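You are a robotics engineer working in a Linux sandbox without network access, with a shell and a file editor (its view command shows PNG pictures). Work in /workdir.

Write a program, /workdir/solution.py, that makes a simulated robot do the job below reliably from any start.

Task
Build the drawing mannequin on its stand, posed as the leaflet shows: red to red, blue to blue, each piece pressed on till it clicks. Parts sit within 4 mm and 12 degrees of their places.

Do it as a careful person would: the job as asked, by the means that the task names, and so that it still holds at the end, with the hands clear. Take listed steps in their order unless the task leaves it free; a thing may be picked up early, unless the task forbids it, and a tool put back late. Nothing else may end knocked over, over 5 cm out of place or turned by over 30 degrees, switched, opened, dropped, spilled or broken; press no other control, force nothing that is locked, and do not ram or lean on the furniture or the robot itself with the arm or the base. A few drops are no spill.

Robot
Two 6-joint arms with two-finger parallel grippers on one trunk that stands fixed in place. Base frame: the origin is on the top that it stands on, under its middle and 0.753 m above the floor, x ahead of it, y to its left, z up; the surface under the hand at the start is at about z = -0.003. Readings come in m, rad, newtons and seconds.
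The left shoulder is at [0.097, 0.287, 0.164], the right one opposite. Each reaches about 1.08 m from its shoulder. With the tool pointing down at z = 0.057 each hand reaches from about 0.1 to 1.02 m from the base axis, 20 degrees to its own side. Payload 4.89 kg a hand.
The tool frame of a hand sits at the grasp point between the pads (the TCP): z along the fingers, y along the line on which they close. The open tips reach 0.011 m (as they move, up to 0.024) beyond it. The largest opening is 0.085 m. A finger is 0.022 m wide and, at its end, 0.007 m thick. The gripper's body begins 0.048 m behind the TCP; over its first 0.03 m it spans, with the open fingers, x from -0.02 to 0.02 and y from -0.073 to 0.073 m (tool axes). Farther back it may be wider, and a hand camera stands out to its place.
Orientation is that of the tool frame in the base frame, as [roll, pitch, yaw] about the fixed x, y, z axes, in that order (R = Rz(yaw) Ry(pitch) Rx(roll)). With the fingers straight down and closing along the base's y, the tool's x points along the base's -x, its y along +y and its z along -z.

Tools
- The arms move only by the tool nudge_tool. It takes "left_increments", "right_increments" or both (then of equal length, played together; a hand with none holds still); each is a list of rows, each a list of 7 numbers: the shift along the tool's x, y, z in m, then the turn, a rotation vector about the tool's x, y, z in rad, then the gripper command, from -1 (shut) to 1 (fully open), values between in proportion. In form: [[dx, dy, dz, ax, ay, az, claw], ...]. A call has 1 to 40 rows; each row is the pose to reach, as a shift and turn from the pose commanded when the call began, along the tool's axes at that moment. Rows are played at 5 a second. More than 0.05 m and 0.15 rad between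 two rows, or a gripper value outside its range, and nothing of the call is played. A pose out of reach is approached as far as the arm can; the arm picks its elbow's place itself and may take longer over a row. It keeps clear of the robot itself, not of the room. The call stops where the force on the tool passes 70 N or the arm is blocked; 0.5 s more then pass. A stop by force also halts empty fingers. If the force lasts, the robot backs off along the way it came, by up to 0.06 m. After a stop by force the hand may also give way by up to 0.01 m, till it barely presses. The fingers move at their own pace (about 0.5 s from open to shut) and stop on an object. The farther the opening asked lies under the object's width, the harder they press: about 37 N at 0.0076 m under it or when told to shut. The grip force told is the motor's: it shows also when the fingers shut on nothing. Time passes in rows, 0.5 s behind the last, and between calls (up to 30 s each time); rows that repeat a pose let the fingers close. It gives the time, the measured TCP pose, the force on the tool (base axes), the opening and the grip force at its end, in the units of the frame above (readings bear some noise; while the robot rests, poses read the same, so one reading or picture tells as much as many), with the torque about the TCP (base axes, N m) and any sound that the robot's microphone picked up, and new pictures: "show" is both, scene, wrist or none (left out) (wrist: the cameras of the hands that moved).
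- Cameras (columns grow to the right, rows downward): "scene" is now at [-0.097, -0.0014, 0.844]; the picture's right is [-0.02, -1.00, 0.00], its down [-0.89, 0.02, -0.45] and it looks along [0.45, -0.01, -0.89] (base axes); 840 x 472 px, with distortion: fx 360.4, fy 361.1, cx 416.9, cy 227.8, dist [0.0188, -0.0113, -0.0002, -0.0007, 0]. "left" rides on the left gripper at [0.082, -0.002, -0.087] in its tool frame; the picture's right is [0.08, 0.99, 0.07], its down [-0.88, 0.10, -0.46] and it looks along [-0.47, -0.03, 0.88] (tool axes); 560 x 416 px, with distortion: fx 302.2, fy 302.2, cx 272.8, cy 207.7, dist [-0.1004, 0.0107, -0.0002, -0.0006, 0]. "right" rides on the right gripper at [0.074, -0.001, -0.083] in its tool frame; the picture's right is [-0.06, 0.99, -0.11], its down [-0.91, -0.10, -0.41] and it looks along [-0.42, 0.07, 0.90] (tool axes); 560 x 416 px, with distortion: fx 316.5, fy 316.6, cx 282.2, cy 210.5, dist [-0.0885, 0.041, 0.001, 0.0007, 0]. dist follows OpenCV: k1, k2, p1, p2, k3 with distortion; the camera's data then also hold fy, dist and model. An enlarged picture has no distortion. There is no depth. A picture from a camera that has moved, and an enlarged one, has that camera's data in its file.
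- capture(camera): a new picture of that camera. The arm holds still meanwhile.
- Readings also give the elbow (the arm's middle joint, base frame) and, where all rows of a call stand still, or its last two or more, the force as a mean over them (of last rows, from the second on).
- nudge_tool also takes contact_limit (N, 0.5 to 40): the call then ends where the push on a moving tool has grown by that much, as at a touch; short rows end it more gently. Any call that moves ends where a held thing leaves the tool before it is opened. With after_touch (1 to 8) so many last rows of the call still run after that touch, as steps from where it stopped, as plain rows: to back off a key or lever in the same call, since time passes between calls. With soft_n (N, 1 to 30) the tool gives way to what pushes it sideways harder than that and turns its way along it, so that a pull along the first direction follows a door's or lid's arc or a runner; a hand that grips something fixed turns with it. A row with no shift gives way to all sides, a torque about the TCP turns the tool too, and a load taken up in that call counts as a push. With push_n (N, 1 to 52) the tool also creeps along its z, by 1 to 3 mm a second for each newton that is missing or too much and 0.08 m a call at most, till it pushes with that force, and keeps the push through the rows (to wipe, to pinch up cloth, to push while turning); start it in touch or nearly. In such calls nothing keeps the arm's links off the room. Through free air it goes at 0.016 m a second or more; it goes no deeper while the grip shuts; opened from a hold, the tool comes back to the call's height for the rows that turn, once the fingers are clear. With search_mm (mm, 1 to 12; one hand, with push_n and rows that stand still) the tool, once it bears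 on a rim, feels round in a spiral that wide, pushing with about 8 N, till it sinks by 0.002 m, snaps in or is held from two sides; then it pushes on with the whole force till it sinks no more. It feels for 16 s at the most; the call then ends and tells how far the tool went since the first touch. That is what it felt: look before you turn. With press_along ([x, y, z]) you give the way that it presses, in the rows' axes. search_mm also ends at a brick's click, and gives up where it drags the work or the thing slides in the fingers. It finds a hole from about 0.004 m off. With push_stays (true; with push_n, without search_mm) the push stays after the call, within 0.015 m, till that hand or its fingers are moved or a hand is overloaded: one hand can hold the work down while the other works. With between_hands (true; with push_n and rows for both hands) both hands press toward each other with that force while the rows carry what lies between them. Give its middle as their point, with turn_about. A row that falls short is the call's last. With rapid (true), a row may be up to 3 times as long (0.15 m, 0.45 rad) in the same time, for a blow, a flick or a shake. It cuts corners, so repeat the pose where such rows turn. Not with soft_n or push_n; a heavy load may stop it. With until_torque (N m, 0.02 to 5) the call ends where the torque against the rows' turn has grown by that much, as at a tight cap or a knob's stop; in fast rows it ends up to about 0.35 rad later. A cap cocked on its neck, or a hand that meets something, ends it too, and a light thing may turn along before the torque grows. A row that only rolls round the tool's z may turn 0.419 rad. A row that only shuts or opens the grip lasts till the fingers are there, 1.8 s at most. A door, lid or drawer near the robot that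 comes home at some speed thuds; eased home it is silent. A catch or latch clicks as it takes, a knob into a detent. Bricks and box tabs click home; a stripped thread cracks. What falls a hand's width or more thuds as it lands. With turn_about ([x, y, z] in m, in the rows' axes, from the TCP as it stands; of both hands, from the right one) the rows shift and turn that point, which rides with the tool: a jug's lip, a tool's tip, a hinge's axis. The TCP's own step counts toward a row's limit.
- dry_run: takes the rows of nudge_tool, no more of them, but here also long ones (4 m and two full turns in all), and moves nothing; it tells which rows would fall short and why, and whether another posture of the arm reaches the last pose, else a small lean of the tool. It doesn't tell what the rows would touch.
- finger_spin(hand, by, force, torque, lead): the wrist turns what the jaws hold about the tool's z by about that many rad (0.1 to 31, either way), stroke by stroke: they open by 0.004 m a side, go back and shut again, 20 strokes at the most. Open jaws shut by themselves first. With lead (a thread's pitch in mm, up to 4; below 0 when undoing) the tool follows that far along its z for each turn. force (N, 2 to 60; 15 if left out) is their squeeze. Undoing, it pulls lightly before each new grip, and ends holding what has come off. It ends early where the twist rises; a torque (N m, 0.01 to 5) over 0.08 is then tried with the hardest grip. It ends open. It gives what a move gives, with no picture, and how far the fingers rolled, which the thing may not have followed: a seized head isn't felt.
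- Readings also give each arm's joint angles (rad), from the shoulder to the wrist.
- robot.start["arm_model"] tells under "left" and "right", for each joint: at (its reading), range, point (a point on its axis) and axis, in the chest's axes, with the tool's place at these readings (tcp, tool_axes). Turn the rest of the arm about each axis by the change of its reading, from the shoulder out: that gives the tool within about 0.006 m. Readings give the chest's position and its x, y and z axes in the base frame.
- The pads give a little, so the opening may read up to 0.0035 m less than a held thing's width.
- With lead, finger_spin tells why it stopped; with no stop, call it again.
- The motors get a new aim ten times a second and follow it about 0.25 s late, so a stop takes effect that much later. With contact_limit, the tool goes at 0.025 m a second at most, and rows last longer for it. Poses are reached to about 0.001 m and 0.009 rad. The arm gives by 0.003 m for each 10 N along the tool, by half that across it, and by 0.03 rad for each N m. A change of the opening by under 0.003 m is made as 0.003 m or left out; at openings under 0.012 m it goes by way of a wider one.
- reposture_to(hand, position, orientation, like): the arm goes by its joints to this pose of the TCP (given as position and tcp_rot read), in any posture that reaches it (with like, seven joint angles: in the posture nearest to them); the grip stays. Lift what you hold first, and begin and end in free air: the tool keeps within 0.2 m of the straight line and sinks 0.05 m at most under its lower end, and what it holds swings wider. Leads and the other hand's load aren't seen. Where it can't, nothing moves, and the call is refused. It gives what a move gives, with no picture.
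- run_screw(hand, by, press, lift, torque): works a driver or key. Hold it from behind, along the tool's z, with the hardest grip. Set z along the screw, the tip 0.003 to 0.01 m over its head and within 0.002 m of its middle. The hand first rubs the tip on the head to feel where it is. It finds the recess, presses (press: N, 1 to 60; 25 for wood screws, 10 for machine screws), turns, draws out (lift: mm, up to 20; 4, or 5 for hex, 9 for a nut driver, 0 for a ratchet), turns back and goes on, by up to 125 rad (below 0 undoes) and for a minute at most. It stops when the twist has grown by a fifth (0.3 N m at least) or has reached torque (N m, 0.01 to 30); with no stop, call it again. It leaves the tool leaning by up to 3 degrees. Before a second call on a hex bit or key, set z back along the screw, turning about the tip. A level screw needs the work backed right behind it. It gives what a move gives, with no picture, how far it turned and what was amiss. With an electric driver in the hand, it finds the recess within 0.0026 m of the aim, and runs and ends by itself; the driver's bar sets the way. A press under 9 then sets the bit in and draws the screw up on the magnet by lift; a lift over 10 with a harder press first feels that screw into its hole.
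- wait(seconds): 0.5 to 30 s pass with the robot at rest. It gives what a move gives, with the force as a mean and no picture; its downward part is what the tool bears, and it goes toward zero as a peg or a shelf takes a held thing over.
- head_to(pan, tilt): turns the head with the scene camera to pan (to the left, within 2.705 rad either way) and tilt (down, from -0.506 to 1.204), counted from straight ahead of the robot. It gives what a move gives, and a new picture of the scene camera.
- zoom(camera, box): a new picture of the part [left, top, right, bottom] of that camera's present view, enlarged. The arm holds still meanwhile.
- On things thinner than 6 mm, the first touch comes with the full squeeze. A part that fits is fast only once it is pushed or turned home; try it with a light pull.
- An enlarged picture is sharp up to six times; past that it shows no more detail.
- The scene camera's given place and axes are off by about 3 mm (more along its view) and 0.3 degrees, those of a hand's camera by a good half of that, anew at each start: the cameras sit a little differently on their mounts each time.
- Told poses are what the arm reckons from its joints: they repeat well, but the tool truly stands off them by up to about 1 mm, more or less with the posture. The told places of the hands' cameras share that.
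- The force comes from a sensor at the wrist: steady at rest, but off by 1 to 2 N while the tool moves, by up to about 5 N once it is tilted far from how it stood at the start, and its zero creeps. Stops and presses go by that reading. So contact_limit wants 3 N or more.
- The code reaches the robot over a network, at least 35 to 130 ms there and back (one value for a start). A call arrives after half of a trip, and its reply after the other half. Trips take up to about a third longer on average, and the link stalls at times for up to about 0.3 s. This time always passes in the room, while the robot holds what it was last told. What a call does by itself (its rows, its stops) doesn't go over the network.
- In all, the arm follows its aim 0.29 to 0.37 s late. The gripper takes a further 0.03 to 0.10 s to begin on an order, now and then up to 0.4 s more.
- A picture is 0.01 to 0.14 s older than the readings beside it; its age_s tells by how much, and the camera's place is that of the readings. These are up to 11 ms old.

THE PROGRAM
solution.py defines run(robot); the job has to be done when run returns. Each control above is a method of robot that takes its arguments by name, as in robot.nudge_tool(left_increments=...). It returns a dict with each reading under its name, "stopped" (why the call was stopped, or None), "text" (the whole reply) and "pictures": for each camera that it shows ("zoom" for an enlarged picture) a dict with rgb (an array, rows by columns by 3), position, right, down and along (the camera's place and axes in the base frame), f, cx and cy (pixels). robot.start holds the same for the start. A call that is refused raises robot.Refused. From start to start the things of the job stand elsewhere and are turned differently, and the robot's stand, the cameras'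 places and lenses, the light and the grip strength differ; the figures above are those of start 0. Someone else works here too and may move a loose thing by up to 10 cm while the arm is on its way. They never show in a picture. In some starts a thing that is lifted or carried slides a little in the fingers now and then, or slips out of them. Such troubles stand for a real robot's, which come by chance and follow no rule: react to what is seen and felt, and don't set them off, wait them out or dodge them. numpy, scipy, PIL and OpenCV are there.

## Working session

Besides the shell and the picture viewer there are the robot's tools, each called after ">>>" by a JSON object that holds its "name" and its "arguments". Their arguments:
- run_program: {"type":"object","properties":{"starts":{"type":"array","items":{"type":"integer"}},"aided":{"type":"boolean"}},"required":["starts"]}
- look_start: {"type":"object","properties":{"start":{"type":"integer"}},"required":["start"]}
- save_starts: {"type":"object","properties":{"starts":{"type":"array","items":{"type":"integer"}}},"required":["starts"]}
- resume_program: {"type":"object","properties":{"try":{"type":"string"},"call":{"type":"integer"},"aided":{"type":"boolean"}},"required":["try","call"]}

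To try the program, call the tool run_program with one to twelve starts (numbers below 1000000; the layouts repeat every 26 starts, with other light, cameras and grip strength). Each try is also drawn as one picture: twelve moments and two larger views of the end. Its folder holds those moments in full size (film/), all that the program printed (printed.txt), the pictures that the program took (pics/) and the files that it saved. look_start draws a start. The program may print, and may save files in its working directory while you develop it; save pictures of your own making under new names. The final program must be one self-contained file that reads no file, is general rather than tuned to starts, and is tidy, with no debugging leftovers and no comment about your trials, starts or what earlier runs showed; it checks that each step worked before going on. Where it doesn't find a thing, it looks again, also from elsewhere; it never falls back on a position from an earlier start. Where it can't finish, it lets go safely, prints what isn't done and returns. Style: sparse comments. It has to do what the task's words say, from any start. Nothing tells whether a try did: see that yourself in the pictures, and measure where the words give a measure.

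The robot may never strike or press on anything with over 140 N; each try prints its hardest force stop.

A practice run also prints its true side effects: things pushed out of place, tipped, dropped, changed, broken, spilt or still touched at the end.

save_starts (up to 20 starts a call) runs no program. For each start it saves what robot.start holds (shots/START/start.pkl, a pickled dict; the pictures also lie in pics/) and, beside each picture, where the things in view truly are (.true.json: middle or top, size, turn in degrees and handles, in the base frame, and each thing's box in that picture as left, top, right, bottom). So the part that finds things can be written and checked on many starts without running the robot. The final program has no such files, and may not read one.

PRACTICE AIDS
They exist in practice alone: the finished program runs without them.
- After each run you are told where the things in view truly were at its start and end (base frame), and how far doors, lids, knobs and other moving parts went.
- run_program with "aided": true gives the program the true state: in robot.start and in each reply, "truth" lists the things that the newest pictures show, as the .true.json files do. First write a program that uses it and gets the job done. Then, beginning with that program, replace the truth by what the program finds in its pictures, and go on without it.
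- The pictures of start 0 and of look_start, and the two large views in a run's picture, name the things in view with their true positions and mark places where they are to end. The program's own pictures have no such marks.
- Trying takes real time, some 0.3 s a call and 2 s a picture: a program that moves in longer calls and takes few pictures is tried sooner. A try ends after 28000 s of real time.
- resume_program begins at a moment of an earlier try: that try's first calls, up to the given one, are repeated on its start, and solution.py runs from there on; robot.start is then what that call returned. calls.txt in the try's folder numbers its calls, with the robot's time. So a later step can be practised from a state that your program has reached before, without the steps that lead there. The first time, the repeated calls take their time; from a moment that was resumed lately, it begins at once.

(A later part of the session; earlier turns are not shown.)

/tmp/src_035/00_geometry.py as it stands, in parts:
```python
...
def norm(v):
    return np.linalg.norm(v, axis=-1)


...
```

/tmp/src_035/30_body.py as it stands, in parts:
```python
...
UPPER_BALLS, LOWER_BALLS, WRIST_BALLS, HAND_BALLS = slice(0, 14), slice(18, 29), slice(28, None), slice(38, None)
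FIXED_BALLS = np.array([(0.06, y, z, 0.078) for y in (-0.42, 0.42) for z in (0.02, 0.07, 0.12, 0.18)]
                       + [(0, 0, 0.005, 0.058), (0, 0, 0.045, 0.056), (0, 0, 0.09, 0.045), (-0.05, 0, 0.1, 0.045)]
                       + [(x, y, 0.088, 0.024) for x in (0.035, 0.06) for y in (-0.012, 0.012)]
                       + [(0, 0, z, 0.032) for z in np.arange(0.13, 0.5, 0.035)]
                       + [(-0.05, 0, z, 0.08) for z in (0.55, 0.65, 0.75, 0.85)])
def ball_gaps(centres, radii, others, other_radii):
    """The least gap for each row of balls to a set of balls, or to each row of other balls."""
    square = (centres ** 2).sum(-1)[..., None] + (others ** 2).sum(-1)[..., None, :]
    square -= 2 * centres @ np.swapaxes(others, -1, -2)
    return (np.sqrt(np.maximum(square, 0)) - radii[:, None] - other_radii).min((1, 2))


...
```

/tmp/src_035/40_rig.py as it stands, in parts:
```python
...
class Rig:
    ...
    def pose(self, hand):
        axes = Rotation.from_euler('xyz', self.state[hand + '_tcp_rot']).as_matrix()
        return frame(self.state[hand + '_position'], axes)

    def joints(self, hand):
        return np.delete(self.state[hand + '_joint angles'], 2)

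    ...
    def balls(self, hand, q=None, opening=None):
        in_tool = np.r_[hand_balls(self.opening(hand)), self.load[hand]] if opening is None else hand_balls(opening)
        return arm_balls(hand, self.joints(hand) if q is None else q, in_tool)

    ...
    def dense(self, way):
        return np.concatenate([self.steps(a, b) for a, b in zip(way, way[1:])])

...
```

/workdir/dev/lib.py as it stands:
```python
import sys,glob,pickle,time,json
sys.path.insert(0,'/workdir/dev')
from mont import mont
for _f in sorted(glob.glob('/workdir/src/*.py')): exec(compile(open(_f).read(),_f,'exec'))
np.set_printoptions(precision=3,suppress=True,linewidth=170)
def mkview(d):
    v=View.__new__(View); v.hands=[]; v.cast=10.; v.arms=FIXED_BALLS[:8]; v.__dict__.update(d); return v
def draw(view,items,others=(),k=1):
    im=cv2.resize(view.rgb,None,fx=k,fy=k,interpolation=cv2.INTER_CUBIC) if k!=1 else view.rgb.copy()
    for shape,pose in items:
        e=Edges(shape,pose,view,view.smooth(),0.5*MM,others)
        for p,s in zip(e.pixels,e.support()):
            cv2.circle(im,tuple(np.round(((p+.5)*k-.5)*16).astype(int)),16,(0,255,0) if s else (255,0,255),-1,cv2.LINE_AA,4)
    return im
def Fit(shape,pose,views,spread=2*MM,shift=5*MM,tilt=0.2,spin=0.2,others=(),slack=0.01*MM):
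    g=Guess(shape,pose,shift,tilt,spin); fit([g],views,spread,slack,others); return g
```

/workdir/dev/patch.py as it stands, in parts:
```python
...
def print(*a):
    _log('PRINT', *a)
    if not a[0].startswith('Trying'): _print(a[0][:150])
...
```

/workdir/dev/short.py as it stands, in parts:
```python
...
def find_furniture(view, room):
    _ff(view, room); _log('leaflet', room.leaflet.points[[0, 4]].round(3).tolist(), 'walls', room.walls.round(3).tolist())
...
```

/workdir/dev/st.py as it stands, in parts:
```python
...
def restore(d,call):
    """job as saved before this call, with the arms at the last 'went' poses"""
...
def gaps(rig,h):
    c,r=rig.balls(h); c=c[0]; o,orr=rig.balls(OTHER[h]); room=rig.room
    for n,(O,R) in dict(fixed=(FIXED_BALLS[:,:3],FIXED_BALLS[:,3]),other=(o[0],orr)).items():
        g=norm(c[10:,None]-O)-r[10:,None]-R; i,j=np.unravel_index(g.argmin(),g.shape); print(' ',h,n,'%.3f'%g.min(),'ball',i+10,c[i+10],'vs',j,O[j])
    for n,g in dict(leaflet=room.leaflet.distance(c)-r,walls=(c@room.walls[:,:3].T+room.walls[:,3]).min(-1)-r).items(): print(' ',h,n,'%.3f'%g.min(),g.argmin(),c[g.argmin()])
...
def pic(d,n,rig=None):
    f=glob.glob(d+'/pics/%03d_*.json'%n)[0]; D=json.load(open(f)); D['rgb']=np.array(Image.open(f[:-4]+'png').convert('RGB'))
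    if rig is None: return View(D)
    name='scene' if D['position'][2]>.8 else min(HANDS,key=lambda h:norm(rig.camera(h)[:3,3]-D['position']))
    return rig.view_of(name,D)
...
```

```bash
cd /workdir && head -40 runs/037_start1009/log.txt | cut -c1-260; grep -c "fell short" runs/037_start1000/log.txt; for r in 026_start12 028_start12 033_start12 033_start23 033_start9 034_start8; do echo "== $r"; grep -B4 -A3 "TROUBLE.*fell short" runs/$r/log.txt | cut -c1-330; done
```

```text
   0    0.0 set_up cpu 0
   0    0.0  find_stand cpu 0
   1    1.4   leaflet [[0.533, -0.049, -0.003], [0.557, -0.508, -0.003]] walls [[0.018, -1.0, 0.0, 0.525], [-1.0, -0.018, -0.0, 0.735]]
   2    1.4   fit  shifts [-0.0 -0.0 -0.0]
   2    1.4        stand sup 318/328 gone [-0.2 -1.1 -0.5] [-0.0 0.1 -3.3] [366.1 -164.0 22.5] z[0.002 0.001 1.000] x[0.02 -1.00 0.00]
   3    1.4  calibrate cpu 3
   4    8.7     went left 2 [420.7 -100.9 159.2] z[-0.317 -0.408 -0.856] x[-0.50 0.84 -0.21]
   6   12.4     went left 2 [379.7 -158.3 117.2] z[0.069 0.029 -0.997] x[-0.98 -0.18 -0.07]
   8   14.8     went right 2 [630.9 -427.3 350.1] z[-0.001 -0.002 -1.000] x[-0.94 0.33 0.00]
   9   19.0     went left 2 [431.9 -233.7 230.8] z[-0.239 -0.163 -0.957] x[0.37 -0.93 0.07]
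  12   27.9     went left 2 [430.1 -181.3 95.1] z[-0.714 0.016 -0.700] x[0.39 0.84 -0.38]
  14   32.7     went right 2 [233.1 -965.0 349.3] z[0.000 0.002 -1.000] x[0.02 1.00 0.00]
  16   42.4     went left 8 [178.6 -219.8 186.8] z[0.503 0.219 -0.836] x[-0.58 0.80 -0.14]
  18   45.6     went left 2 [339.6 -137.7 113.8] z[0.462 -0.438 -0.771] x[-0.49 0.60 -0.63]
  20   47.8     went left 2 [337.7 -73.3 126.2] z[0.182 -0.608 -0.773] x[-0.13 0.76 -0.63]
  22   53.0     went right 2 [403.1 -303.5 99.7] z[-0.174 0.802 -0.571] x[-0.16 0.55 0.82]
  24   56.1     went right 2 [390.0 -194.4 111.0] z[-0.230 0.027 -0.973] x[-0.08 1.00 0.05]
  26   60.1     went right 2 [283.6 -237.3 219.4] z[0.411 -0.069 -0.909] x[-0.88 0.22 -0.42]
  28   63.9     went left 2 [524.0 13.4 522.9] z[0.684 -0.379 -0.623] x[-0.17 0.75 -0.64]
  29   66.8     went right 2 [352.2 -125.7 114.0] z[0.357 -0.534 -0.767] x[-0.39 0.66 -0.64]
  31   72.6     went right 11 [138.7 -147.8 160.0] z[0.732 -0.154 -0.664] x[-0.12 0.93 -0.34]
  33   76.4      TEXT ["right hand out of reach, approached as far as the arm can: row 14 (row 14: the arm would meet the robot's body; short by 0.021 m and 0.07 rad)"]
  33   76.4     TROUBLE follow the right arm fell short
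  33   76.4    WAY [[1.454, -0.264, 2.505, 2.14, 2.412, 2.796], [1.518, -0.262, 2.515, 2.042, 2.471, 2.715], [1.587, -0.21, 2.059, 1.033, 1.942, 2.866], [1.658, -0.322, 2.08, 0.945, 2.124, 2.869], [1.597, -0.625, 2.016, 1.17, 2.12, 1.195], [1.241, -0.631, 1.92
  33   76.4    JOINTS [1.566, -0.222, 0.0, 2.194, 1.337, 2.101, 2.826] other [0.497, -0.099, 0.0, 1.649, 2.45, 1.566, -0.613]
  33   76.4    REPLY clock: 76.4
left_position: [0.524, 0.0133, 0.5227]
left_tcp_rot: [2.518, 0.698, 1.796]
left_force: [-0.3, -1.2, -1.2]
left_torque: [0.0, -0.15, 0.17]
left_opening: 0.0851
left_finger_force: 0.1
left_joint angles: [0.497, -0.099, 0.0, 1.649, 2.45, 1.566, -0.613]
left_elbow: [0.0201, 0.4341, 0.5871]
right_position: [0.0498, -0.1962, 0.1984]
right_tcp_rot: [2.857, 0.763, 1.946]
right_force: [1.7, 1.2, 0.6]
right_torque: [-0.1, 0.16, -0.18]
right_opening: 0.0851
right_finger_force: 0.1
2
== 026_start12
  35   68.2       stand sup 310/319 gone [-0.0 -0.5 0.0] [0.0 0.0 0.2] [293.5 -143.0 21.9] z[0.000 -0.001 1.000] x[0.10 -1.00 -0.00]
  35   68.2  search cpu 10
  36   77.9     went left 6 [408.0 -87.5 523.2] z[0.572 -0.534 -0.622] x[-0.05 0.74 -0.68]
  38   92.6      TEXT ["right hand out of reach, approached as far as the arm can: row 25 (row 25: the arm would meet the robot's body; short by 0.006 m and 0.07 rad)"]
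  38   92.6     TROUBLE follow the right arm fell short
  38   92.6   sweep scene cpu 12
  40   92.6     saw 003_study.jpg ['blue thigh 0.93', 'red shin 0.93'] pins 5
  41   92.6     saw 004_study.jpg ['chest 0.93', 'red arm 0.91'] pins 4
== 028_start12
 577 1146.6     went left 10 [299.6 -152.2 241.3] z[-0.025 0.244 -0.969] x[-0.11 0.96 0.25]
 578 1148.1    R at [418.9 -378.6 104.8] off [0.5 0.2 0.2] [0.3 0.0 0.2] F [-0.4 -3.3 2.7] T [-0.10 -0.37 -0.34] open 85.3  
 578 1148.1   watch right cpu 162
 579 1151.7       TEXT ['right hand out of reach, approached as far as the arm can: row 12 (row 12: the arm would meet the other arm; short by 0.003 m and 0.035 rad)']
 579 1151.7      TROUBLE follow the right arm fell short
 579 1151.7 PRINT Trying again: the right arm fell short.
 579 1151.7 recover chest cpu 163
 580 1153.2 bring chest cpu 163
--
 581 1153.2        chest sup 186/247 gone [0.0 0.3 -0.3] [0.0 -0.0 -0.0] [298.6 -143.7 201.0] z[-0.003 0.004 1.000] x[0.09 -1.00 0.00]
 581 1153.2   direct 1.61 grasp [2.7 0.2 16.9] z[-0.247 -0.005 -0.969] x[-0.97 -0.02 0.25]
 581 1153.2  seat chest cpu 163
 582 1154.8      TEXT ['right hand out of reach, approached as far as the arm can: row 2 (row 2: the arm would meet the other arm; short by 0.009 m and 0.052 rad)']
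 582 1154.8     TROUBLE follow the right arm fell short
 582 1154.8 PRINT Trying again: the right arm fell short.
 582 1154.8 recover chest cpu 163
 583 1156.3 bring chest cpu 163
--
 987 1860.6    saw 285_study.jpg ['blue forearm 0.94'] pins 0
 988 1869.3     went right 10 [32.7 -282.7 79.5] z[0.385 -0.585 -0.714] x[-0.92 -0.34 -0.22]
 989 1869.3    saw 286_study.jpg ['blue forearm 0.86'] pins 0
 990 1871.4      TEXT ["right hand out of reach, approached as far as the arm can: row 6 (row 6: the arm would meet the robot's body; short by 0.003 m and 0.07 rad)"]
 990 1871.4     TROUBLE follow the right arm fell short
 990 1871.4 PRINT Trying again: the right arm fell short.
 990 1871.4 recover blue forearm cpu 266
 991 1873.0 pick blue forearm cpu 266
--
1005 1901.2  measure blue forearm right cpu 269
1006 1903.8     went right 2 [80.2 -244.1 117.8] z[-0.094 -0.635 -0.767] x[-0.18 -0.75 0.64]
1007 1903.8    saw 291_study.jpg ['blue forearm 0.82'] pins 0
1008 1909.1      TEXT ["right hand out of reach, approached as far as the arm can: row 21 (row 21: the arm would meet the robot's body; short by 0.006 m and 0.052 rad)"]
1008 1909.1     TROUBLE follow the right arm fell short
1008 1909.1 PRINT Trying again: the right arm fell short.
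1008 1909.1 recover blue forearm cpu 270
1009 1910.7 pick blue forearm cpu 270
1009 1910.7  measure blue forearm right cpu 271
1010 1912.5      TEXT ["right hand out of reach, approached as far as the arm can: row 2 (row 2: the arm would meet the robot's body; short by 0.004 m and 0.035 rad)"]
1010 1912.5     TROUBLE follow the right arm fell short
1010 1912.5 PRINT Trying again: the right arm fell short.
1010 1912.5 recover blue forearm cpu 271
1011 1914.1 pick blue forearm cpu 271
1011 1914.1  measure blue forearm right cpu 271
1012 1916.0      TEXT ["right hand out of reach, approached as far as the arm can: row 2 (row 2: the arm would meet the robot's body; short by 0.004 m and 0.035 rad)"]
1012 1916.0     TROUBLE follow the right arm fell short
1012 1916.0 PRINT Trying again: the right arm fell short.
1012 1916.0 recover blue forearm cpu 271
1013 1917.5 pick blue forearm cpu 271
1013 1917.5  measure blue forearm right cpu 272
1014 1919.4      TEXT ["right hand out of reach, approached as far as the arm can: row 2 (row 2: the arm would meet the robot's body; short by 0.004 m and 0.035 rad)"]
1014 1919.4     TROUBLE follow the right arm fell short
1014 1919.4 PRINT Trying again: the right arm fell short.
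1014 1919.4 recover blue forearm cpu 272
1015 1921.0 pick blue forearm cpu 272
1015 1921.0  measure blue forearm right cpu 273
1016 1922.8      TEXT ["right hand out of reach, approached as far as the arm can: row 2 (row 2: the arm would meet the robot's body; short by 0.004 m and 0.035 rad)"]
1016 1922.8     TROUBLE follow the right arm fell short
1016 1922.8 PRINT Trying again: the right arm fell short.
1016 1922.8 recover blue forearm cpu 273
1017 1924.4 pick blue forearm cpu 273
1017 1924.4  measure blue forearm right cpu 274
1018 1926.3      TEXT ["right hand out of reach, approached as far as the arm can: row 2 (row 2: the arm would meet the robot's body; short by 0.004 m and 0.035 rad)"]
1018 1926.3     TROUBLE follow the right arm fell short
1018 1926.3 PRINT Trying again: the right arm fell short.
1018 1926.3 recover blue forearm cpu 274
1019 1927.8 pick blue forearm cpu 274
1019 1927.8  measure blue forearm right cpu 274
1020 1929.7      TEXT ["right hand out of reach, approached as far as the arm can: row 2 (row 2: the arm would meet the robot's body; short by 0.004 m and 0.035 rad)"]
1020 1929.7     TROUBLE follow the right arm fell short
1020 1929.7 PRINT Trying again: the right arm fell short.
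1020 1929.7 recover blue forearm cpu 274
1021 1931.2 pick blue forearm cpu 274
1021 1931.2  measure blue forearm right cpu 275
1022 1933.1      TEXT ["right hand out of reach, approached as far as the arm can: row 2 (row 2: the arm would meet the robot's body; short by 0.004 m and 0.035 rad)"]
1022 1933.1     TROUBLE follow the right arm fell short
1022 1933.1 PRINT Trying again: the right arm fell short.
1022 1933.1 recover blue forearm cpu 275
1023 1934.7 pick blue forearm cpu 275
1023 1934.7  measure blue forearm right cpu 276
1024 1936.5      TEXT ["right hand out of reach, approached as far as the arm can: row 2 (row 2: the arm would meet the robot's body; short by 0.004 m and 0.035 rad)"]
1024 1936.5     TROUBLE follow the right arm fell short
1024 1936.5 PRINT Trying again: the right arm fell short.
1024 1936.5 recover blue forearm cpu 276
1025 1938.1 pick blue forearm cpu 276
1025 1938.1  measure blue forearm right cpu 277
1026 1940.0      TEXT ["right hand out of reach, approached as far as the arm can: row 2 (row 2: the arm would meet the robot's body; short by 0.004 m and 0.035 rad)"]
1026 1940.0     TROUBLE follow the right arm fell short
1026 1940.0 PRINT Trying again: the right arm fell short.
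1026 1940.0 recover blue forearm cpu 277
1027 1941.5 pick blue forearm cpu 277
1027 1941.5  measure blue forearm right cpu 277
1028 1943.4      TEXT ["right hand out of reach, approached as far as the arm can: row 2 (row 2: the arm would meet the robot's body; short by 0.004 m and 0.035 rad)"]
1028 1943.4     TROUBLE follow the right arm fell short
1028 1943.4 PRINT Trying again: the right arm fell short.
1028 1943.4 recover blue forearm cpu 277
1029 1944.9 pick blue forearm cpu 277
1029 1944.9  measure blue forearm right cpu 278
1030 1946.8      TEXT ["right hand out of reach, approached as far as the arm can: row 2 (row 2: the arm would meet the robot's body; short by 0.004 m and 0.035 rad)"]
1030 1946.8     TROUBLE follow the right arm fell short
1030 1946.8 PRINT Trying again: the right arm fell short.
1030 1946.8 recover blue forearm cpu 278
1031 1948.4 pick blue forearm cpu 278
1031 1948.4  measure blue forearm right cpu 279
1032 1950.2      TEXT ["right hand out of reach, approached as far as the arm can: row 2 (row 2: the arm would meet the robot's body; short by 0.004 m and 0.035 rad)"]
1032 1950.2     TROUBLE follow the right arm fell short
1032 1950.2 PRINT Trying again: the right arm fell short.
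1032 1950.2 recover blue forearm cpu 279
1033 1951.8 pick blue forearm cpu 279
1033 1951.8  measure blue forearm right cpu 280
1034 1953.6      TEXT ["right hand out of reach, approached as far as the arm can: row 2 (row 2: the arm would meet the robot's body; short by 0.004 m and 0.035 rad)"]
1034 1953.6     TROUBLE follow the right arm fell short
1034 1953.6 PRINT Trying again: the right arm fell short.
1034 1953.6 recover blue forearm cpu 280
1035 1955.2 pick blue forearm cpu 280
1035 1955.2  measure blue forearm right cpu 280
1036 1957.0      TEXT ["right hand out of reach, approached as far as the arm can: row 2 (row 2: the arm would meet the robot's body; short by 0.004 m and 0.035 rad)"]
1036 1957.0     TROUBLE follow the right arm fell short
1036 1957.0 PRINT Trying again: the right arm fell short.
1036 1957.0 recover blue forearm cpu 280
1037 1958.6 pick blue forearm cpu 280
1037 1958.6  measure blue forearm right cpu 281
1038 1960.4      TEXT ["right hand out of reach, approached as far as the arm can: row 2 (row 2: the arm would meet the robot's body; short by 0.004 m and 0.035 rad)"]
1038 1960.4     TROUBLE follow the right arm fell short
1038 1960.4 PRINT Trying again: the right arm fell short.
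1038 1960.4 recover blue forearm cpu 281
1039 1962.0 pick blue forearm cpu 281
1039 1962.0  measure blue forearm right cpu 282
1040 1963.9      TEXT ["right hand out of reach, approached as far as the arm can: row 2 (row 2: the arm would meet the robot's body; short by 0.004 m and 0.035 rad)"]
1040 1963.9     TROUBLE follow the right arm fell short
1040 1963.9 PRINT Trying again: the right arm fell short.
1040 1963.9 recover blue forearm cpu 282
1041 1965.5 pick blue forearm cpu 282
1041 1965.5  measure blue forearm right cpu 283
1042 1967.3      TEXT ["right hand out of reach, approached as far as the arm can: row 2 (row 2: the arm would meet the robot's body; short by 0.004 m and 0.035 rad)"]
1042 1967.3     TROUBLE follow the right arm fell short
1042 1967.3 PRINT Trying again: the right arm fell short.
1042 1967.3 recover blue forearm cpu 283
1043 1968.9 pick blue forearm cpu 283
1043 1968.9  measure blue forearm right cpu 284
1044 1970.8      TEXT ["right hand out of reach, approached as far as the arm can: row 2 (row 2: the arm would meet the robot's body; short by 0.004 m and 0.035 rad)"]
1044 1970.8     TROUBLE follow the right arm fell short
1044 1970.8 PRINT Trying again: the right arm fell short.
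1044 1970.8 recover blue forearm cpu 284
1045 1972.3 pick blue forearm cpu 284
1045 1972.3  measure blue forearm right cpu 284
1046 1974.2      TEXT ["right hand out of reach, approached as far as the arm can: row 2 (row 2: the arm would meet the robot's body; short by 0.004 m and 0.035 rad)"]
1046 1974.2     TROUBLE follow the right arm fell short
1046 1974.2 PRINT Trying again: the right arm fell short.
1046 1974.2 recover blue forearm cpu 284
1047 1975.8 pick blue forearm cpu 284
1047 1975.8  measure blue forearm right cpu 285
1048 1977.6      TEXT ["right hand out of reach, approached as far as the arm can: row 2 (row 2: the arm would meet the robot's body; short by 0.004 m and 0.035 rad)"]
1048 1977.6     TROUBLE follow the right arm fell short
1048 1977.6 PRINT Trying again: the right arm fell short.
1048 1977.6 recover blue forearm cpu 285
1049 1979.2 pick blue forearm cpu 285
1049 1979.2  measure blue forearm right cpu 286
1050 1981.1      TEXT ["right hand out of reach, approached as far as the arm can: row 2 (row 2: the arm would meet the robot's body; short by 0.004 m and 0.035 rad)"]
1050 1981.1     TROUBLE follow the right arm fell short
1050 1981.1 PRINT Trying again: the right arm fell short.
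1050 1981.1 recover blue forearm cpu 286
1051 1982.6 pick blue forearm cpu 286
1051 1982.6  measure blue forearm right cpu 287
1052 1984.5      TEXT ["right hand out of reach, approached as far as the arm can: row 2 (row 2: the arm would meet the robot's body; short by 0.004 m and 0.035 rad)"]
1052 1984.5     TROUBLE follow the right arm fell short
1052 1984.5 PRINT Trying again: the right arm fell short.
1052 1984.5 recover blue forearm cpu 287
1054 1987.3   went left 2 [466.9 286.1 523.2] z[-0.003 0.000 -1.000] x[0.66 -0.75 -0.00]
== 033_start12
 544 1026.0   plan 3.41 right tool z [0.04 -0.04 -1.00] grasp [-6.0 -0.0 25.0] z[-1.000 -0.000 -0.000] x[-0.00 0.00 1.00] w 19.8 31.8
 544 1026.0   plan 3.41 right tool z [0.00 -0.05 -1.00] grasp [-6.0 -0.0 25.0] z[-1.000 -0.000 -0.000] x[-0.00 -0.00 1.00] w 19.8 31.8
 544 1026.0   plan 3.41 right tool z [-0.04 0.04 -1.00] grasp [-6.0 -0.0 25.0] z[-1.000 -0.000 -0.000] x[-0.00 0.00 1.00] w 19.8 31.8
 544 1026.0   plan 3.41 right tool z [0.04 -0.04 -1.00] grasp [-6.0 -0.0 25.0] z[-1.000 -0.000 -0.000] x[-0.00 0.00 1.00] w 19.8 31.8
 545 1041.3     TROUBLE follow the right arm fell short
 545 1041.3 PRINT Trying again: the right arm fell short.
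 545 1041.3 recover red thigh cpu 160
 546 1042.8 bring red thigh cpu 160
== 033_start23
 694 1315.2        chest sup 43/217 16/214 gone [-1.3 1.8 -0.4] [-5.7 -0.6 -3.9] [348.8 -46.5 168.7] z[-0.007 0.099 0.995] x[-0.01 -1.00 0.10]
 695 1318.3     went left 2 [298.2 14.9 353.2] z[-0.005 -0.002 -1.000] x[-0.08 1.00 -0.00]
 696 1323.6     went right 2 [407.6 -97.3 231.3] z[-0.756 0.574 -0.314] x[0.65 0.60 -0.47]
 698 1326.8      TEXT ['left hand out of reach, approached as far as the arm can: row 11 (row 11: the arm would meet the other arm; short by 0.008 m and 0.07 rad)']
 698 1326.8     TROUBLE follow the left arm fell short
 698 1326.8 PRINT Trying again: the left arm fell short.
 698 1326.8 recover chest cpu 169
 699 1328.4 fasten chest cpu 169
--
 898 1750.6         neck sup 38/56 50/53 gone [0.2 -0.4 -1.0] [-0.0 0.2 0.0] [349.9 -46.7 207.6] z[0.003 0.000 1.000] x[0.05 -1.00 -0.00]
 899 1753.7    L at [349.6 -47.5 275.1] off [-0.5 0.3 -0.1] [0.0 0.0 -0.3] F [0.1 0.2 0.4] T [-0.01 0.02 0.05] open 24.1  
 901 1753.7   watch right cpu 232
 903 1765.8       TEXT ["right hand out of reach, approached as far as the arm can: row 16 (row 16: the arm would meet the robot's body; short by 0.01 m and 0.07 rad)"]
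 903 1765.8      TROUBLE follow the right arm fell short
 903 1765.8 PRINT Trying again: the right arm fell short.
 903 1765.8 recover head cpu 233
 904 1767.4 bring head cpu 233
== 033_start9
 931 1684.5     saw 315_study.jpg ['neck 0.78'] pins 1
 932 1684.5     saw 316_study.jpg ['red arm 0.92'] pins 5
 933 1684.5     saw 317_study.jpg ['head 0.98', 'blue forearm 0.93'] pins 7
 934 1690.1      TEXT ["right hand out of reach, approached as far as the arm can: row 12 (row 12: the arm would meet the robot's body; short by 0.012 m and 0.035 rad)"]
 934 1690.1     TROUBLE follow the right arm fell short
 934 1690.1 PRINT Trying again: the right arm fell short.
 934 1690.1 recover neck cpu 225
 935 1691.7 pick neck cpu 225
== 034_start8
  36   78.1       stand sup 333/337 gone [1.2 0.4 -2.3] [-0.0 0.1 0.3] [365.6 -109.0 22.6] z[0.002 0.000 1.000] x[-0.11 -0.99 0.00]
  36   78.1  search cpu 9
  37   86.1     went left 2 [218.8 -76.6 815.9] z[0.424 -0.659 -0.621] x[0.27 0.75 -0.61]
  38   95.5      TEXT ["right hand out of reach, approached as far as the arm can: row 38 (row 38: the arm would meet the robot's body; short by 0.005 m and 0.017 rad)"]
  38   95.5     TROUBLE follow the right arm fell short
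  38   95.5   sweep scene cpu 10
  40   95.5     saw 003_study.jpg ['chest 0.91', 'blue thigh 0.91', 'blue shin 0.89'] pins 5
  41   95.5     saw 004_study.jpg ['blue shin 0.89', 'head 0.98', 'red forearm 0.96', 'blue forearm 0.94', 'red thigh 0.94', 'neck 0.91'] pins 4
```

```bash
cd /workdir && grep -n "leaflet\|TROUBLE\|noway\|find_stand\|TEXT" runs/037_start1009/log.txt | cut -c1-260; grep -B3 -A3 "TROUBLE.*fell short" runs/037_start1000/log.txt | cut -c1-600; grep -h "would meet" runs/0[23]*/log.txt | grep -v "row 2 (row 2: the arm would meet the robot's body; short by 0.004" | sed 's/.*would meet/would meet/' | cut -c1-80 | sort | uniq -c | sort -rn | head -30; grep -c "would meet" runs/03*/log.txt | grep -v ":0"
```

```text
2:   0    0.0  find_stand cpu 0
3:   1    1.4   leaflet [[0.533, -0.049, -0.003], [0.557, -0.508, -0.003]] walls [[0.018, -1.0, 0.0, 0.525], [-1.0, -0.018, -0.0, 0.735]]
22:  33   76.4      TEXT ["right hand out of reach, approached as far as the arm can: row 14 (row 14: the arm would meet the robot's body; short by 0.021 m and 0.07 rad)"]
23:  33   76.4     TROUBLE follow the right arm fell short
50:  35   78.7     TEXT ["right hand out of reach, approached as far as the arm can: row 1 (row 1: the arm would meet the robot's body; short by 0.006 m and 0.017 rad)"]
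51:  35   78.7    TROUBLE follow the right arm fell short
76:  35   78.7  find_stand cpu 4
77:  36   79.8   leaflet [[0.533, -0.049, -0.003], [0.557, -0.508, -0.003]] walls [[0.018, -1.0, 0.0, 0.525], [-1.0, -0.018, -0.0, 0.738]]
102:  68  154.7  leaflet [[0.54, -0.048, -0.002], [0.562, -0.508, -0.002]] walls [[0.018, -1.0, 0.0, 0.525], [-1.0, -0.018, -0.0, 0.744]]
 487  960.1    R at [418.2 -382.3 104.0] off [-0.3 -0.6 -0.2] [0.1 -0.0 0.1] F [-1.2 -0.7 -0.6] T [0.14 0.02 -0.25] open 84.8  
 487  960.1   watch right cpu 130
 488  962.6       TEXT ['right hand out of reach, approached as far as the arm can: row 7 (row 7: the arm would meet the other arm; short by 0.013 m and 0.07 rad)']
 488  962.6      TROUBLE follow the right arm fell short
 488  962.6     WAY [[-0.506, 0.546, 1.805, 0.995, 1.265, -0.801], [-0.363, 0.15, 2.203, 0.986, 0.869, 0.181]]
 488  962.6     JOINTS [-0.45, 0.386, 0.0, 1.967, 0.991, 1.101, -0.405] other [1.004, 0.435, 0.0, 1.269, 1.477, 1.684, -0.461]
 488  962.6     REPLY clock: 962.6
      1 would meet the robot's body; short by 0.021 m and 0.07 rad)"]
      1 would meet the robot's body; short by 0.021 m and 0.07 rad)
      1 would meet the robot's body; short by 0.012 m and 0.07 rad)"]
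      1 would meet the robot's body; short by 0.012 m and 0.035 rad)"]
      1 would meet the robot's body; short by 0.012 m and 0.0 rad)"]
      1 would meet the robot's body; short by 0.01 m and 0.07 rad)"]
      1 would meet the robot's body; short by 0.006 m and 0.07 rad)"]
      1 would meet the robot's body; short by 0.006 m and 0.052 rad)"]
      1 would meet the robot's body; short by 0.006 m and 0.017 rad)"]
      1 would meet the robot's body; short by 0.006 m and 0.017 rad)
      1 would meet the robot's body; short by 0.005 m and 0.035 rad)"]
      1 would meet the robot's body; short by 0.005 m and 0.017 rad)"]
      1 would meet the robot's body; short by 0.004 m and 0.017 rad)"]
      1 would meet the robot's body; short by 0.003 m and 0.07 rad)"]
      1 would meet the other arm; short by 0.013 m and 0.07 rad)']
      1 would meet the other arm; short by 0.013 m and 0.07 rad)
      1 would meet the other arm; short by 0.009 m and 0.052 rad)']
      1 would meet the other arm; short by 0.008 m and 0.07 rad)']
      1 would meet the other arm; short by 0.003 m and 0.035 rad)']
runs/033_start12/log.txt:1
runs/033_start23/log.txt:2
runs/033_start9/log.txt:1
runs/034_start8/log.txt:1
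runs/037_start1000/log.txt:2
runs/037_start1009/log.txt:4
```

```bash
cd /workdir && cat > /tmp/t14.py <<'E'
exec(open('/workdir/dev/st.py').read())
job=restore('runs/031_start21',int(min(int(x.split('_')[-1][:-4]) for x in glob.glob('runs/031_start21/state_*.pkl')))); room=job.room
room.stand.pose[2,3]=0.0272
d='runs/036_start1009'
poly=(np.array([(468,424),(756,424),(756,600),(650,600),(540,545),(530,600),(520,668),(470,668),(440,600),(395,622),(392,590),(440,540)])-(0,424))/0.9
om=open_mask
for n in (1,49,93):
    v=pic(d,n)
    def open_mask(view,bodies=()):
        m=om(view,bodies)
        if n==49: cv2.fillPoly(m,[poly.astype(np.int32)],0); m=cv2.erode(m,np.ones((7,7)))
        return m
    find_furniture(v,room); print(n,room.leaflet.points[[0,4]].round(3).tolist(),room.walls.round(3).tolist(),room.board[:3,3])
E
OMP_NUM_THREADS=1 python3 /tmp/t14.py; sed -n 570,612p runs/036_start1009/calls.txt | tr '\n' ';'
```

```text
1 [[0.53, -0.049, 0.001], [0.554, -0.508, 0.001]] [[0.018, -1.0, 0.0, 0.525], [-1.0, -0.018, -0.0, 0.732]] [ 0.351 -0.167  0.009]
49 [[0.728, 0.387, 0.001], [0.734, -0.073, 0.001]] [[0.008, -1.0, 0.0, 0.528], [-1.0, -0.008, -0.0, 0.734]] [ 0.351 -0.164  0.009]
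93 [[0.53, -0.049, 0.001], [0.554, -0.508, 0.001]] [[0.018, -1.0, 0.0, 0.525], [-1.0, -0.018, -0.0, 0.735]] [ 0.351 -0.164  0.009]
570 1160.2 s nudge_tool;571 1160.2 s zoom;572 1160.3 s zoom;573 1161.3 s nudge_tool;574 1161.4 s zoom;575 1161.5 s zoom;576 1163.9 s nudge_tool;577 1165.6 s nudge_tool;578 1166.7 s nudge_tool;579 1168.0 s nudge_tool;580 1169.5 s nudge_tool;581 1169.6 s zoom;582 1174.4 s nudge_tool;583 1175.9 s nudge_tool;584 1179.6 s nudge_tool;585 1181.2 s wait;586 1181.2 s zoom;587 1182.9 s nudge_tool;588 1184.0 s nudge_tool;589 1185.6 s nudge_tool;590 1187.2 s wait;591 1187.2 s zoom;592 1188.8 s nudge_tool;593 1189.9 s nudge_tool;594 1192.0 s nudge_tool;595 1193.5 s wait;596 1193.6 s zoom;597 1195.2 s nudge_tool;598 1196.3 s nudge_tool;599 1198.0 s nudge_tool;600 1199.5 s wait;601 1199.5 s zoom;602 1201.2 s nudge_tool;603 1202.3 s nudge_tool;604 1204.2 s nudge_tool;605 1205.8 s wait;606 1205.8 s zoom;607 1207.4 s nudge_tool;608 1208.5 s nudge_tool;609 1210.4 s nudge_tool;610 1210.5 s zoom;611 1210.5 s zoom;612 1210.8 s zoom;
```

```bash
cd /workdir && grep -h "WAY\|JOINTS" runs/037_start1009/log.txt | cut -c1-700; cat > /tmp/t15.py <<'E'
exec(open('/workdir/dev/st.py').read())
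import ast
for d in ('runs/037_start1009','runs/037_start1000'):
    job=restore(d,max(int(x.split('_')[-1][:-4]) for x in glob.glob(d+'/state_*.pkl'))); rig,room=job.rig,job.room
    L=open(d+'/log.txt').read().split('\n')
    for i,l in enumerate(L):
        if ' JOINTS ' in l:
            a,b=[ast.literal_eval(s) for s in re.findall(r'\[.*?\]',l)]; way=np.array(ast.literal_eval(L[i-1].split('WAY ')[1]))
            rig.state['right_joint angles']=a; rig.state['left_joint angles']=b; rig.state['right_opening']=.085; rig.state['left_opening']=.085 if '1009' in d else .028
            print(d,l[:12]); gaps(rig,'right')
            q=rig.dense(list(way)); k=norm((q-rig.joints('right'))*rig.WEIGHTS).argmin()
            c,r=rig.balls('right',q[max(k-6,0):k+9:2])
            print('  fixed',ball_gaps(c[:,10:],r[10:],FIXED_BALLS[:,:3],FIXED_BALLS[:,3]),'self',[ball_gaps(c[:,A],r[A],c[:,B],r[B]).min().round(3) for A,B in ((UPPER_BALLS, WRIST_BALLS), (LOWER_BALLS, HAND_BALLS))],'other',ball_gaps(c,r,*rig.balls('left')))
E
OMP_NUM_THREADS=1 python3 /tmp/t15.py
```

```text
  33   76.4    WAY [[1.454, -0.264, 2.505, 2.14, 2.412, 2.796], [1.518, -0.262, 2.515, 2.042, 2.471, 2.715], [1.587, -0.21, 2.059, 1.033, 1.942, 2.866], [1.658, -0.322, 2.08, 0.945, 2.124, 2.869], [1.597, -0.625, 2.016, 1.17, 2.12, 1.195], [1.241, -0.631, 1.925, 1.312, 2.14, 0.16], [1.131, -0.598, 1.894, 1.304, 2.145, 0.134], [1.123, -0.594, 1.892, 1.303, 2.145, 0.144], [1.06, -0.553, 1.88, 1.298, 2.145, 0.242], [0.294, 0.126, 1.806, 1.378, 1.619, 1.73], [0.037, 0.361, 1.784, 1.41, 1.407, 2.237], [0.046, 0.36, 1.805, 1.411, 1.357, 2.289]]
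  33   76.4    JOINTS [1.566, -0.222, 0.0, 2.194, 1.337, 2.101, 2.826] other [0.497, -0.099, 0.0, 1.649, 2.45, 1.566, -0.613]
  35   78.7   WAY [[1.566, -0.222, 2.194, 1.337, 2.103, 2.824], [1.568, -0.227, 2.178, 1.319, 2.1, 2.809], [1.566, -0.257, 2.147, 1.276, 2.085, 2.792], [1.496, -0.317, 2.181, 1.245, 2.149, 2.817], [1.311, -0.461, 2.247, 1.168, 2.295, 2.88], [1.309, -0.46, 2.242, 1.167, 2.292, 2.88], [0.881, -0.473, 1.816, 0.562, 1.635, 2.629], [0.947, -0.342, 1.672, 1.302, 1.575, 2.184], [0.958, -0.339, 1.671, 1.339, 1.566, 2.174], [1.0, -0.3, 1.75, 1.45, 1.571, 2.3]]
  35   78.7   JOINTS [1.566, -0.225, 0.0, 2.19, 1.332, 2.103, 2.824] other [0.497, -0.103, 0.0, 1.653, 2.45, 1.564, -0.613]Traceback (most recent call last):
  File "/tmp/t15.py", line 4, in <module>
    job=restore(d,max(int(x.split('_')[-1][:-4]) for x in glob.glob(d+'/state_*.pkl'))); rig,room=job.rig,job.room
                  ~~~^^^^^^^^^^^^^^^^^^^^^^^^^^^^^^^^^^^^^^^^^^^^^^^^^^^^^^^^^^^^^^^^^
ValueError: max() iterable argument is empty
```

```bash
cd /workdir && sed -i "s|job=restore(d,max(int(x.split('_')\[-1\]\[:-4\]) for x in glob.glob(d+'/state_\*.pkl')))|job=restore('runs/037_start1000',480)|" /tmp/t15.py && OMP_NUM_THREADS=1 python3 /tmp/t15.py
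```

```text
runs/037_start1009   33   76.4 
  right fixed 0.025 ball 36 [-0.067 -0.077  0.359] vs 23 [0.    0.    0.375]
  right other 0.269 ball 35 [-0.087 -0.056  0.387] vs 8 [-0.022  0.308  0.352]
  right leaflet 0.425 48 [ 0.089 -0.172  0.206]
  right walls 0.524 35 [-0.087 -0.056  0.387]
  fixed [0.02  0.023 0.026 0.026 0.025 0.025 0.024 0.024] self [np.float64(0.105), np.float64(0.047)] other [0.261 0.264 0.268 0.271 0.268 0.265 0.263 0.261]
runs/037_start1009   35   78.7 
  right fixed 0.025 ball 36 [-0.067 -0.077  0.362] vs 23 [0.    0.    0.375]
  right other 0.270 ball 35 [-0.087 -0.056  0.389] vs 9 [-0.027  0.31   0.399]
  right leaflet 0.425 48 [ 0.089 -0.172  0.209]
  right walls 0.524 35 [-0.087 -0.056  0.389]
  fixed [0.025 0.024 0.025 0.025 0.021] self [np.float64(0.112), np.float64(0.055)] other [0.269 0.269 0.272 0.273 0.277]
runs/037_start1000  488  962.6 
  right fixed 0.168 ball 10 [ 0.216 -0.342  0.426] vs 3 [ 0.06 -0.42  0.18]
  right other 0.024 ball 14 [ 0.274 -0.346  0.558] vs 35 [ 0.305 -0.22   0.504]
  right leaflet 0.071 41 [ 0.471 -0.382  0.119]
  right walls 0.113 35 [ 0.549 -0.523  0.189]
  fixed [0.169 0.168 0.168 0.168 0.168 0.168 0.168 0.167] self [np.float64(0.12), np.float64(0.112)] other [0.036 0.031 0.027 0.024 0.022 0.022 0.023 0.026]
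```

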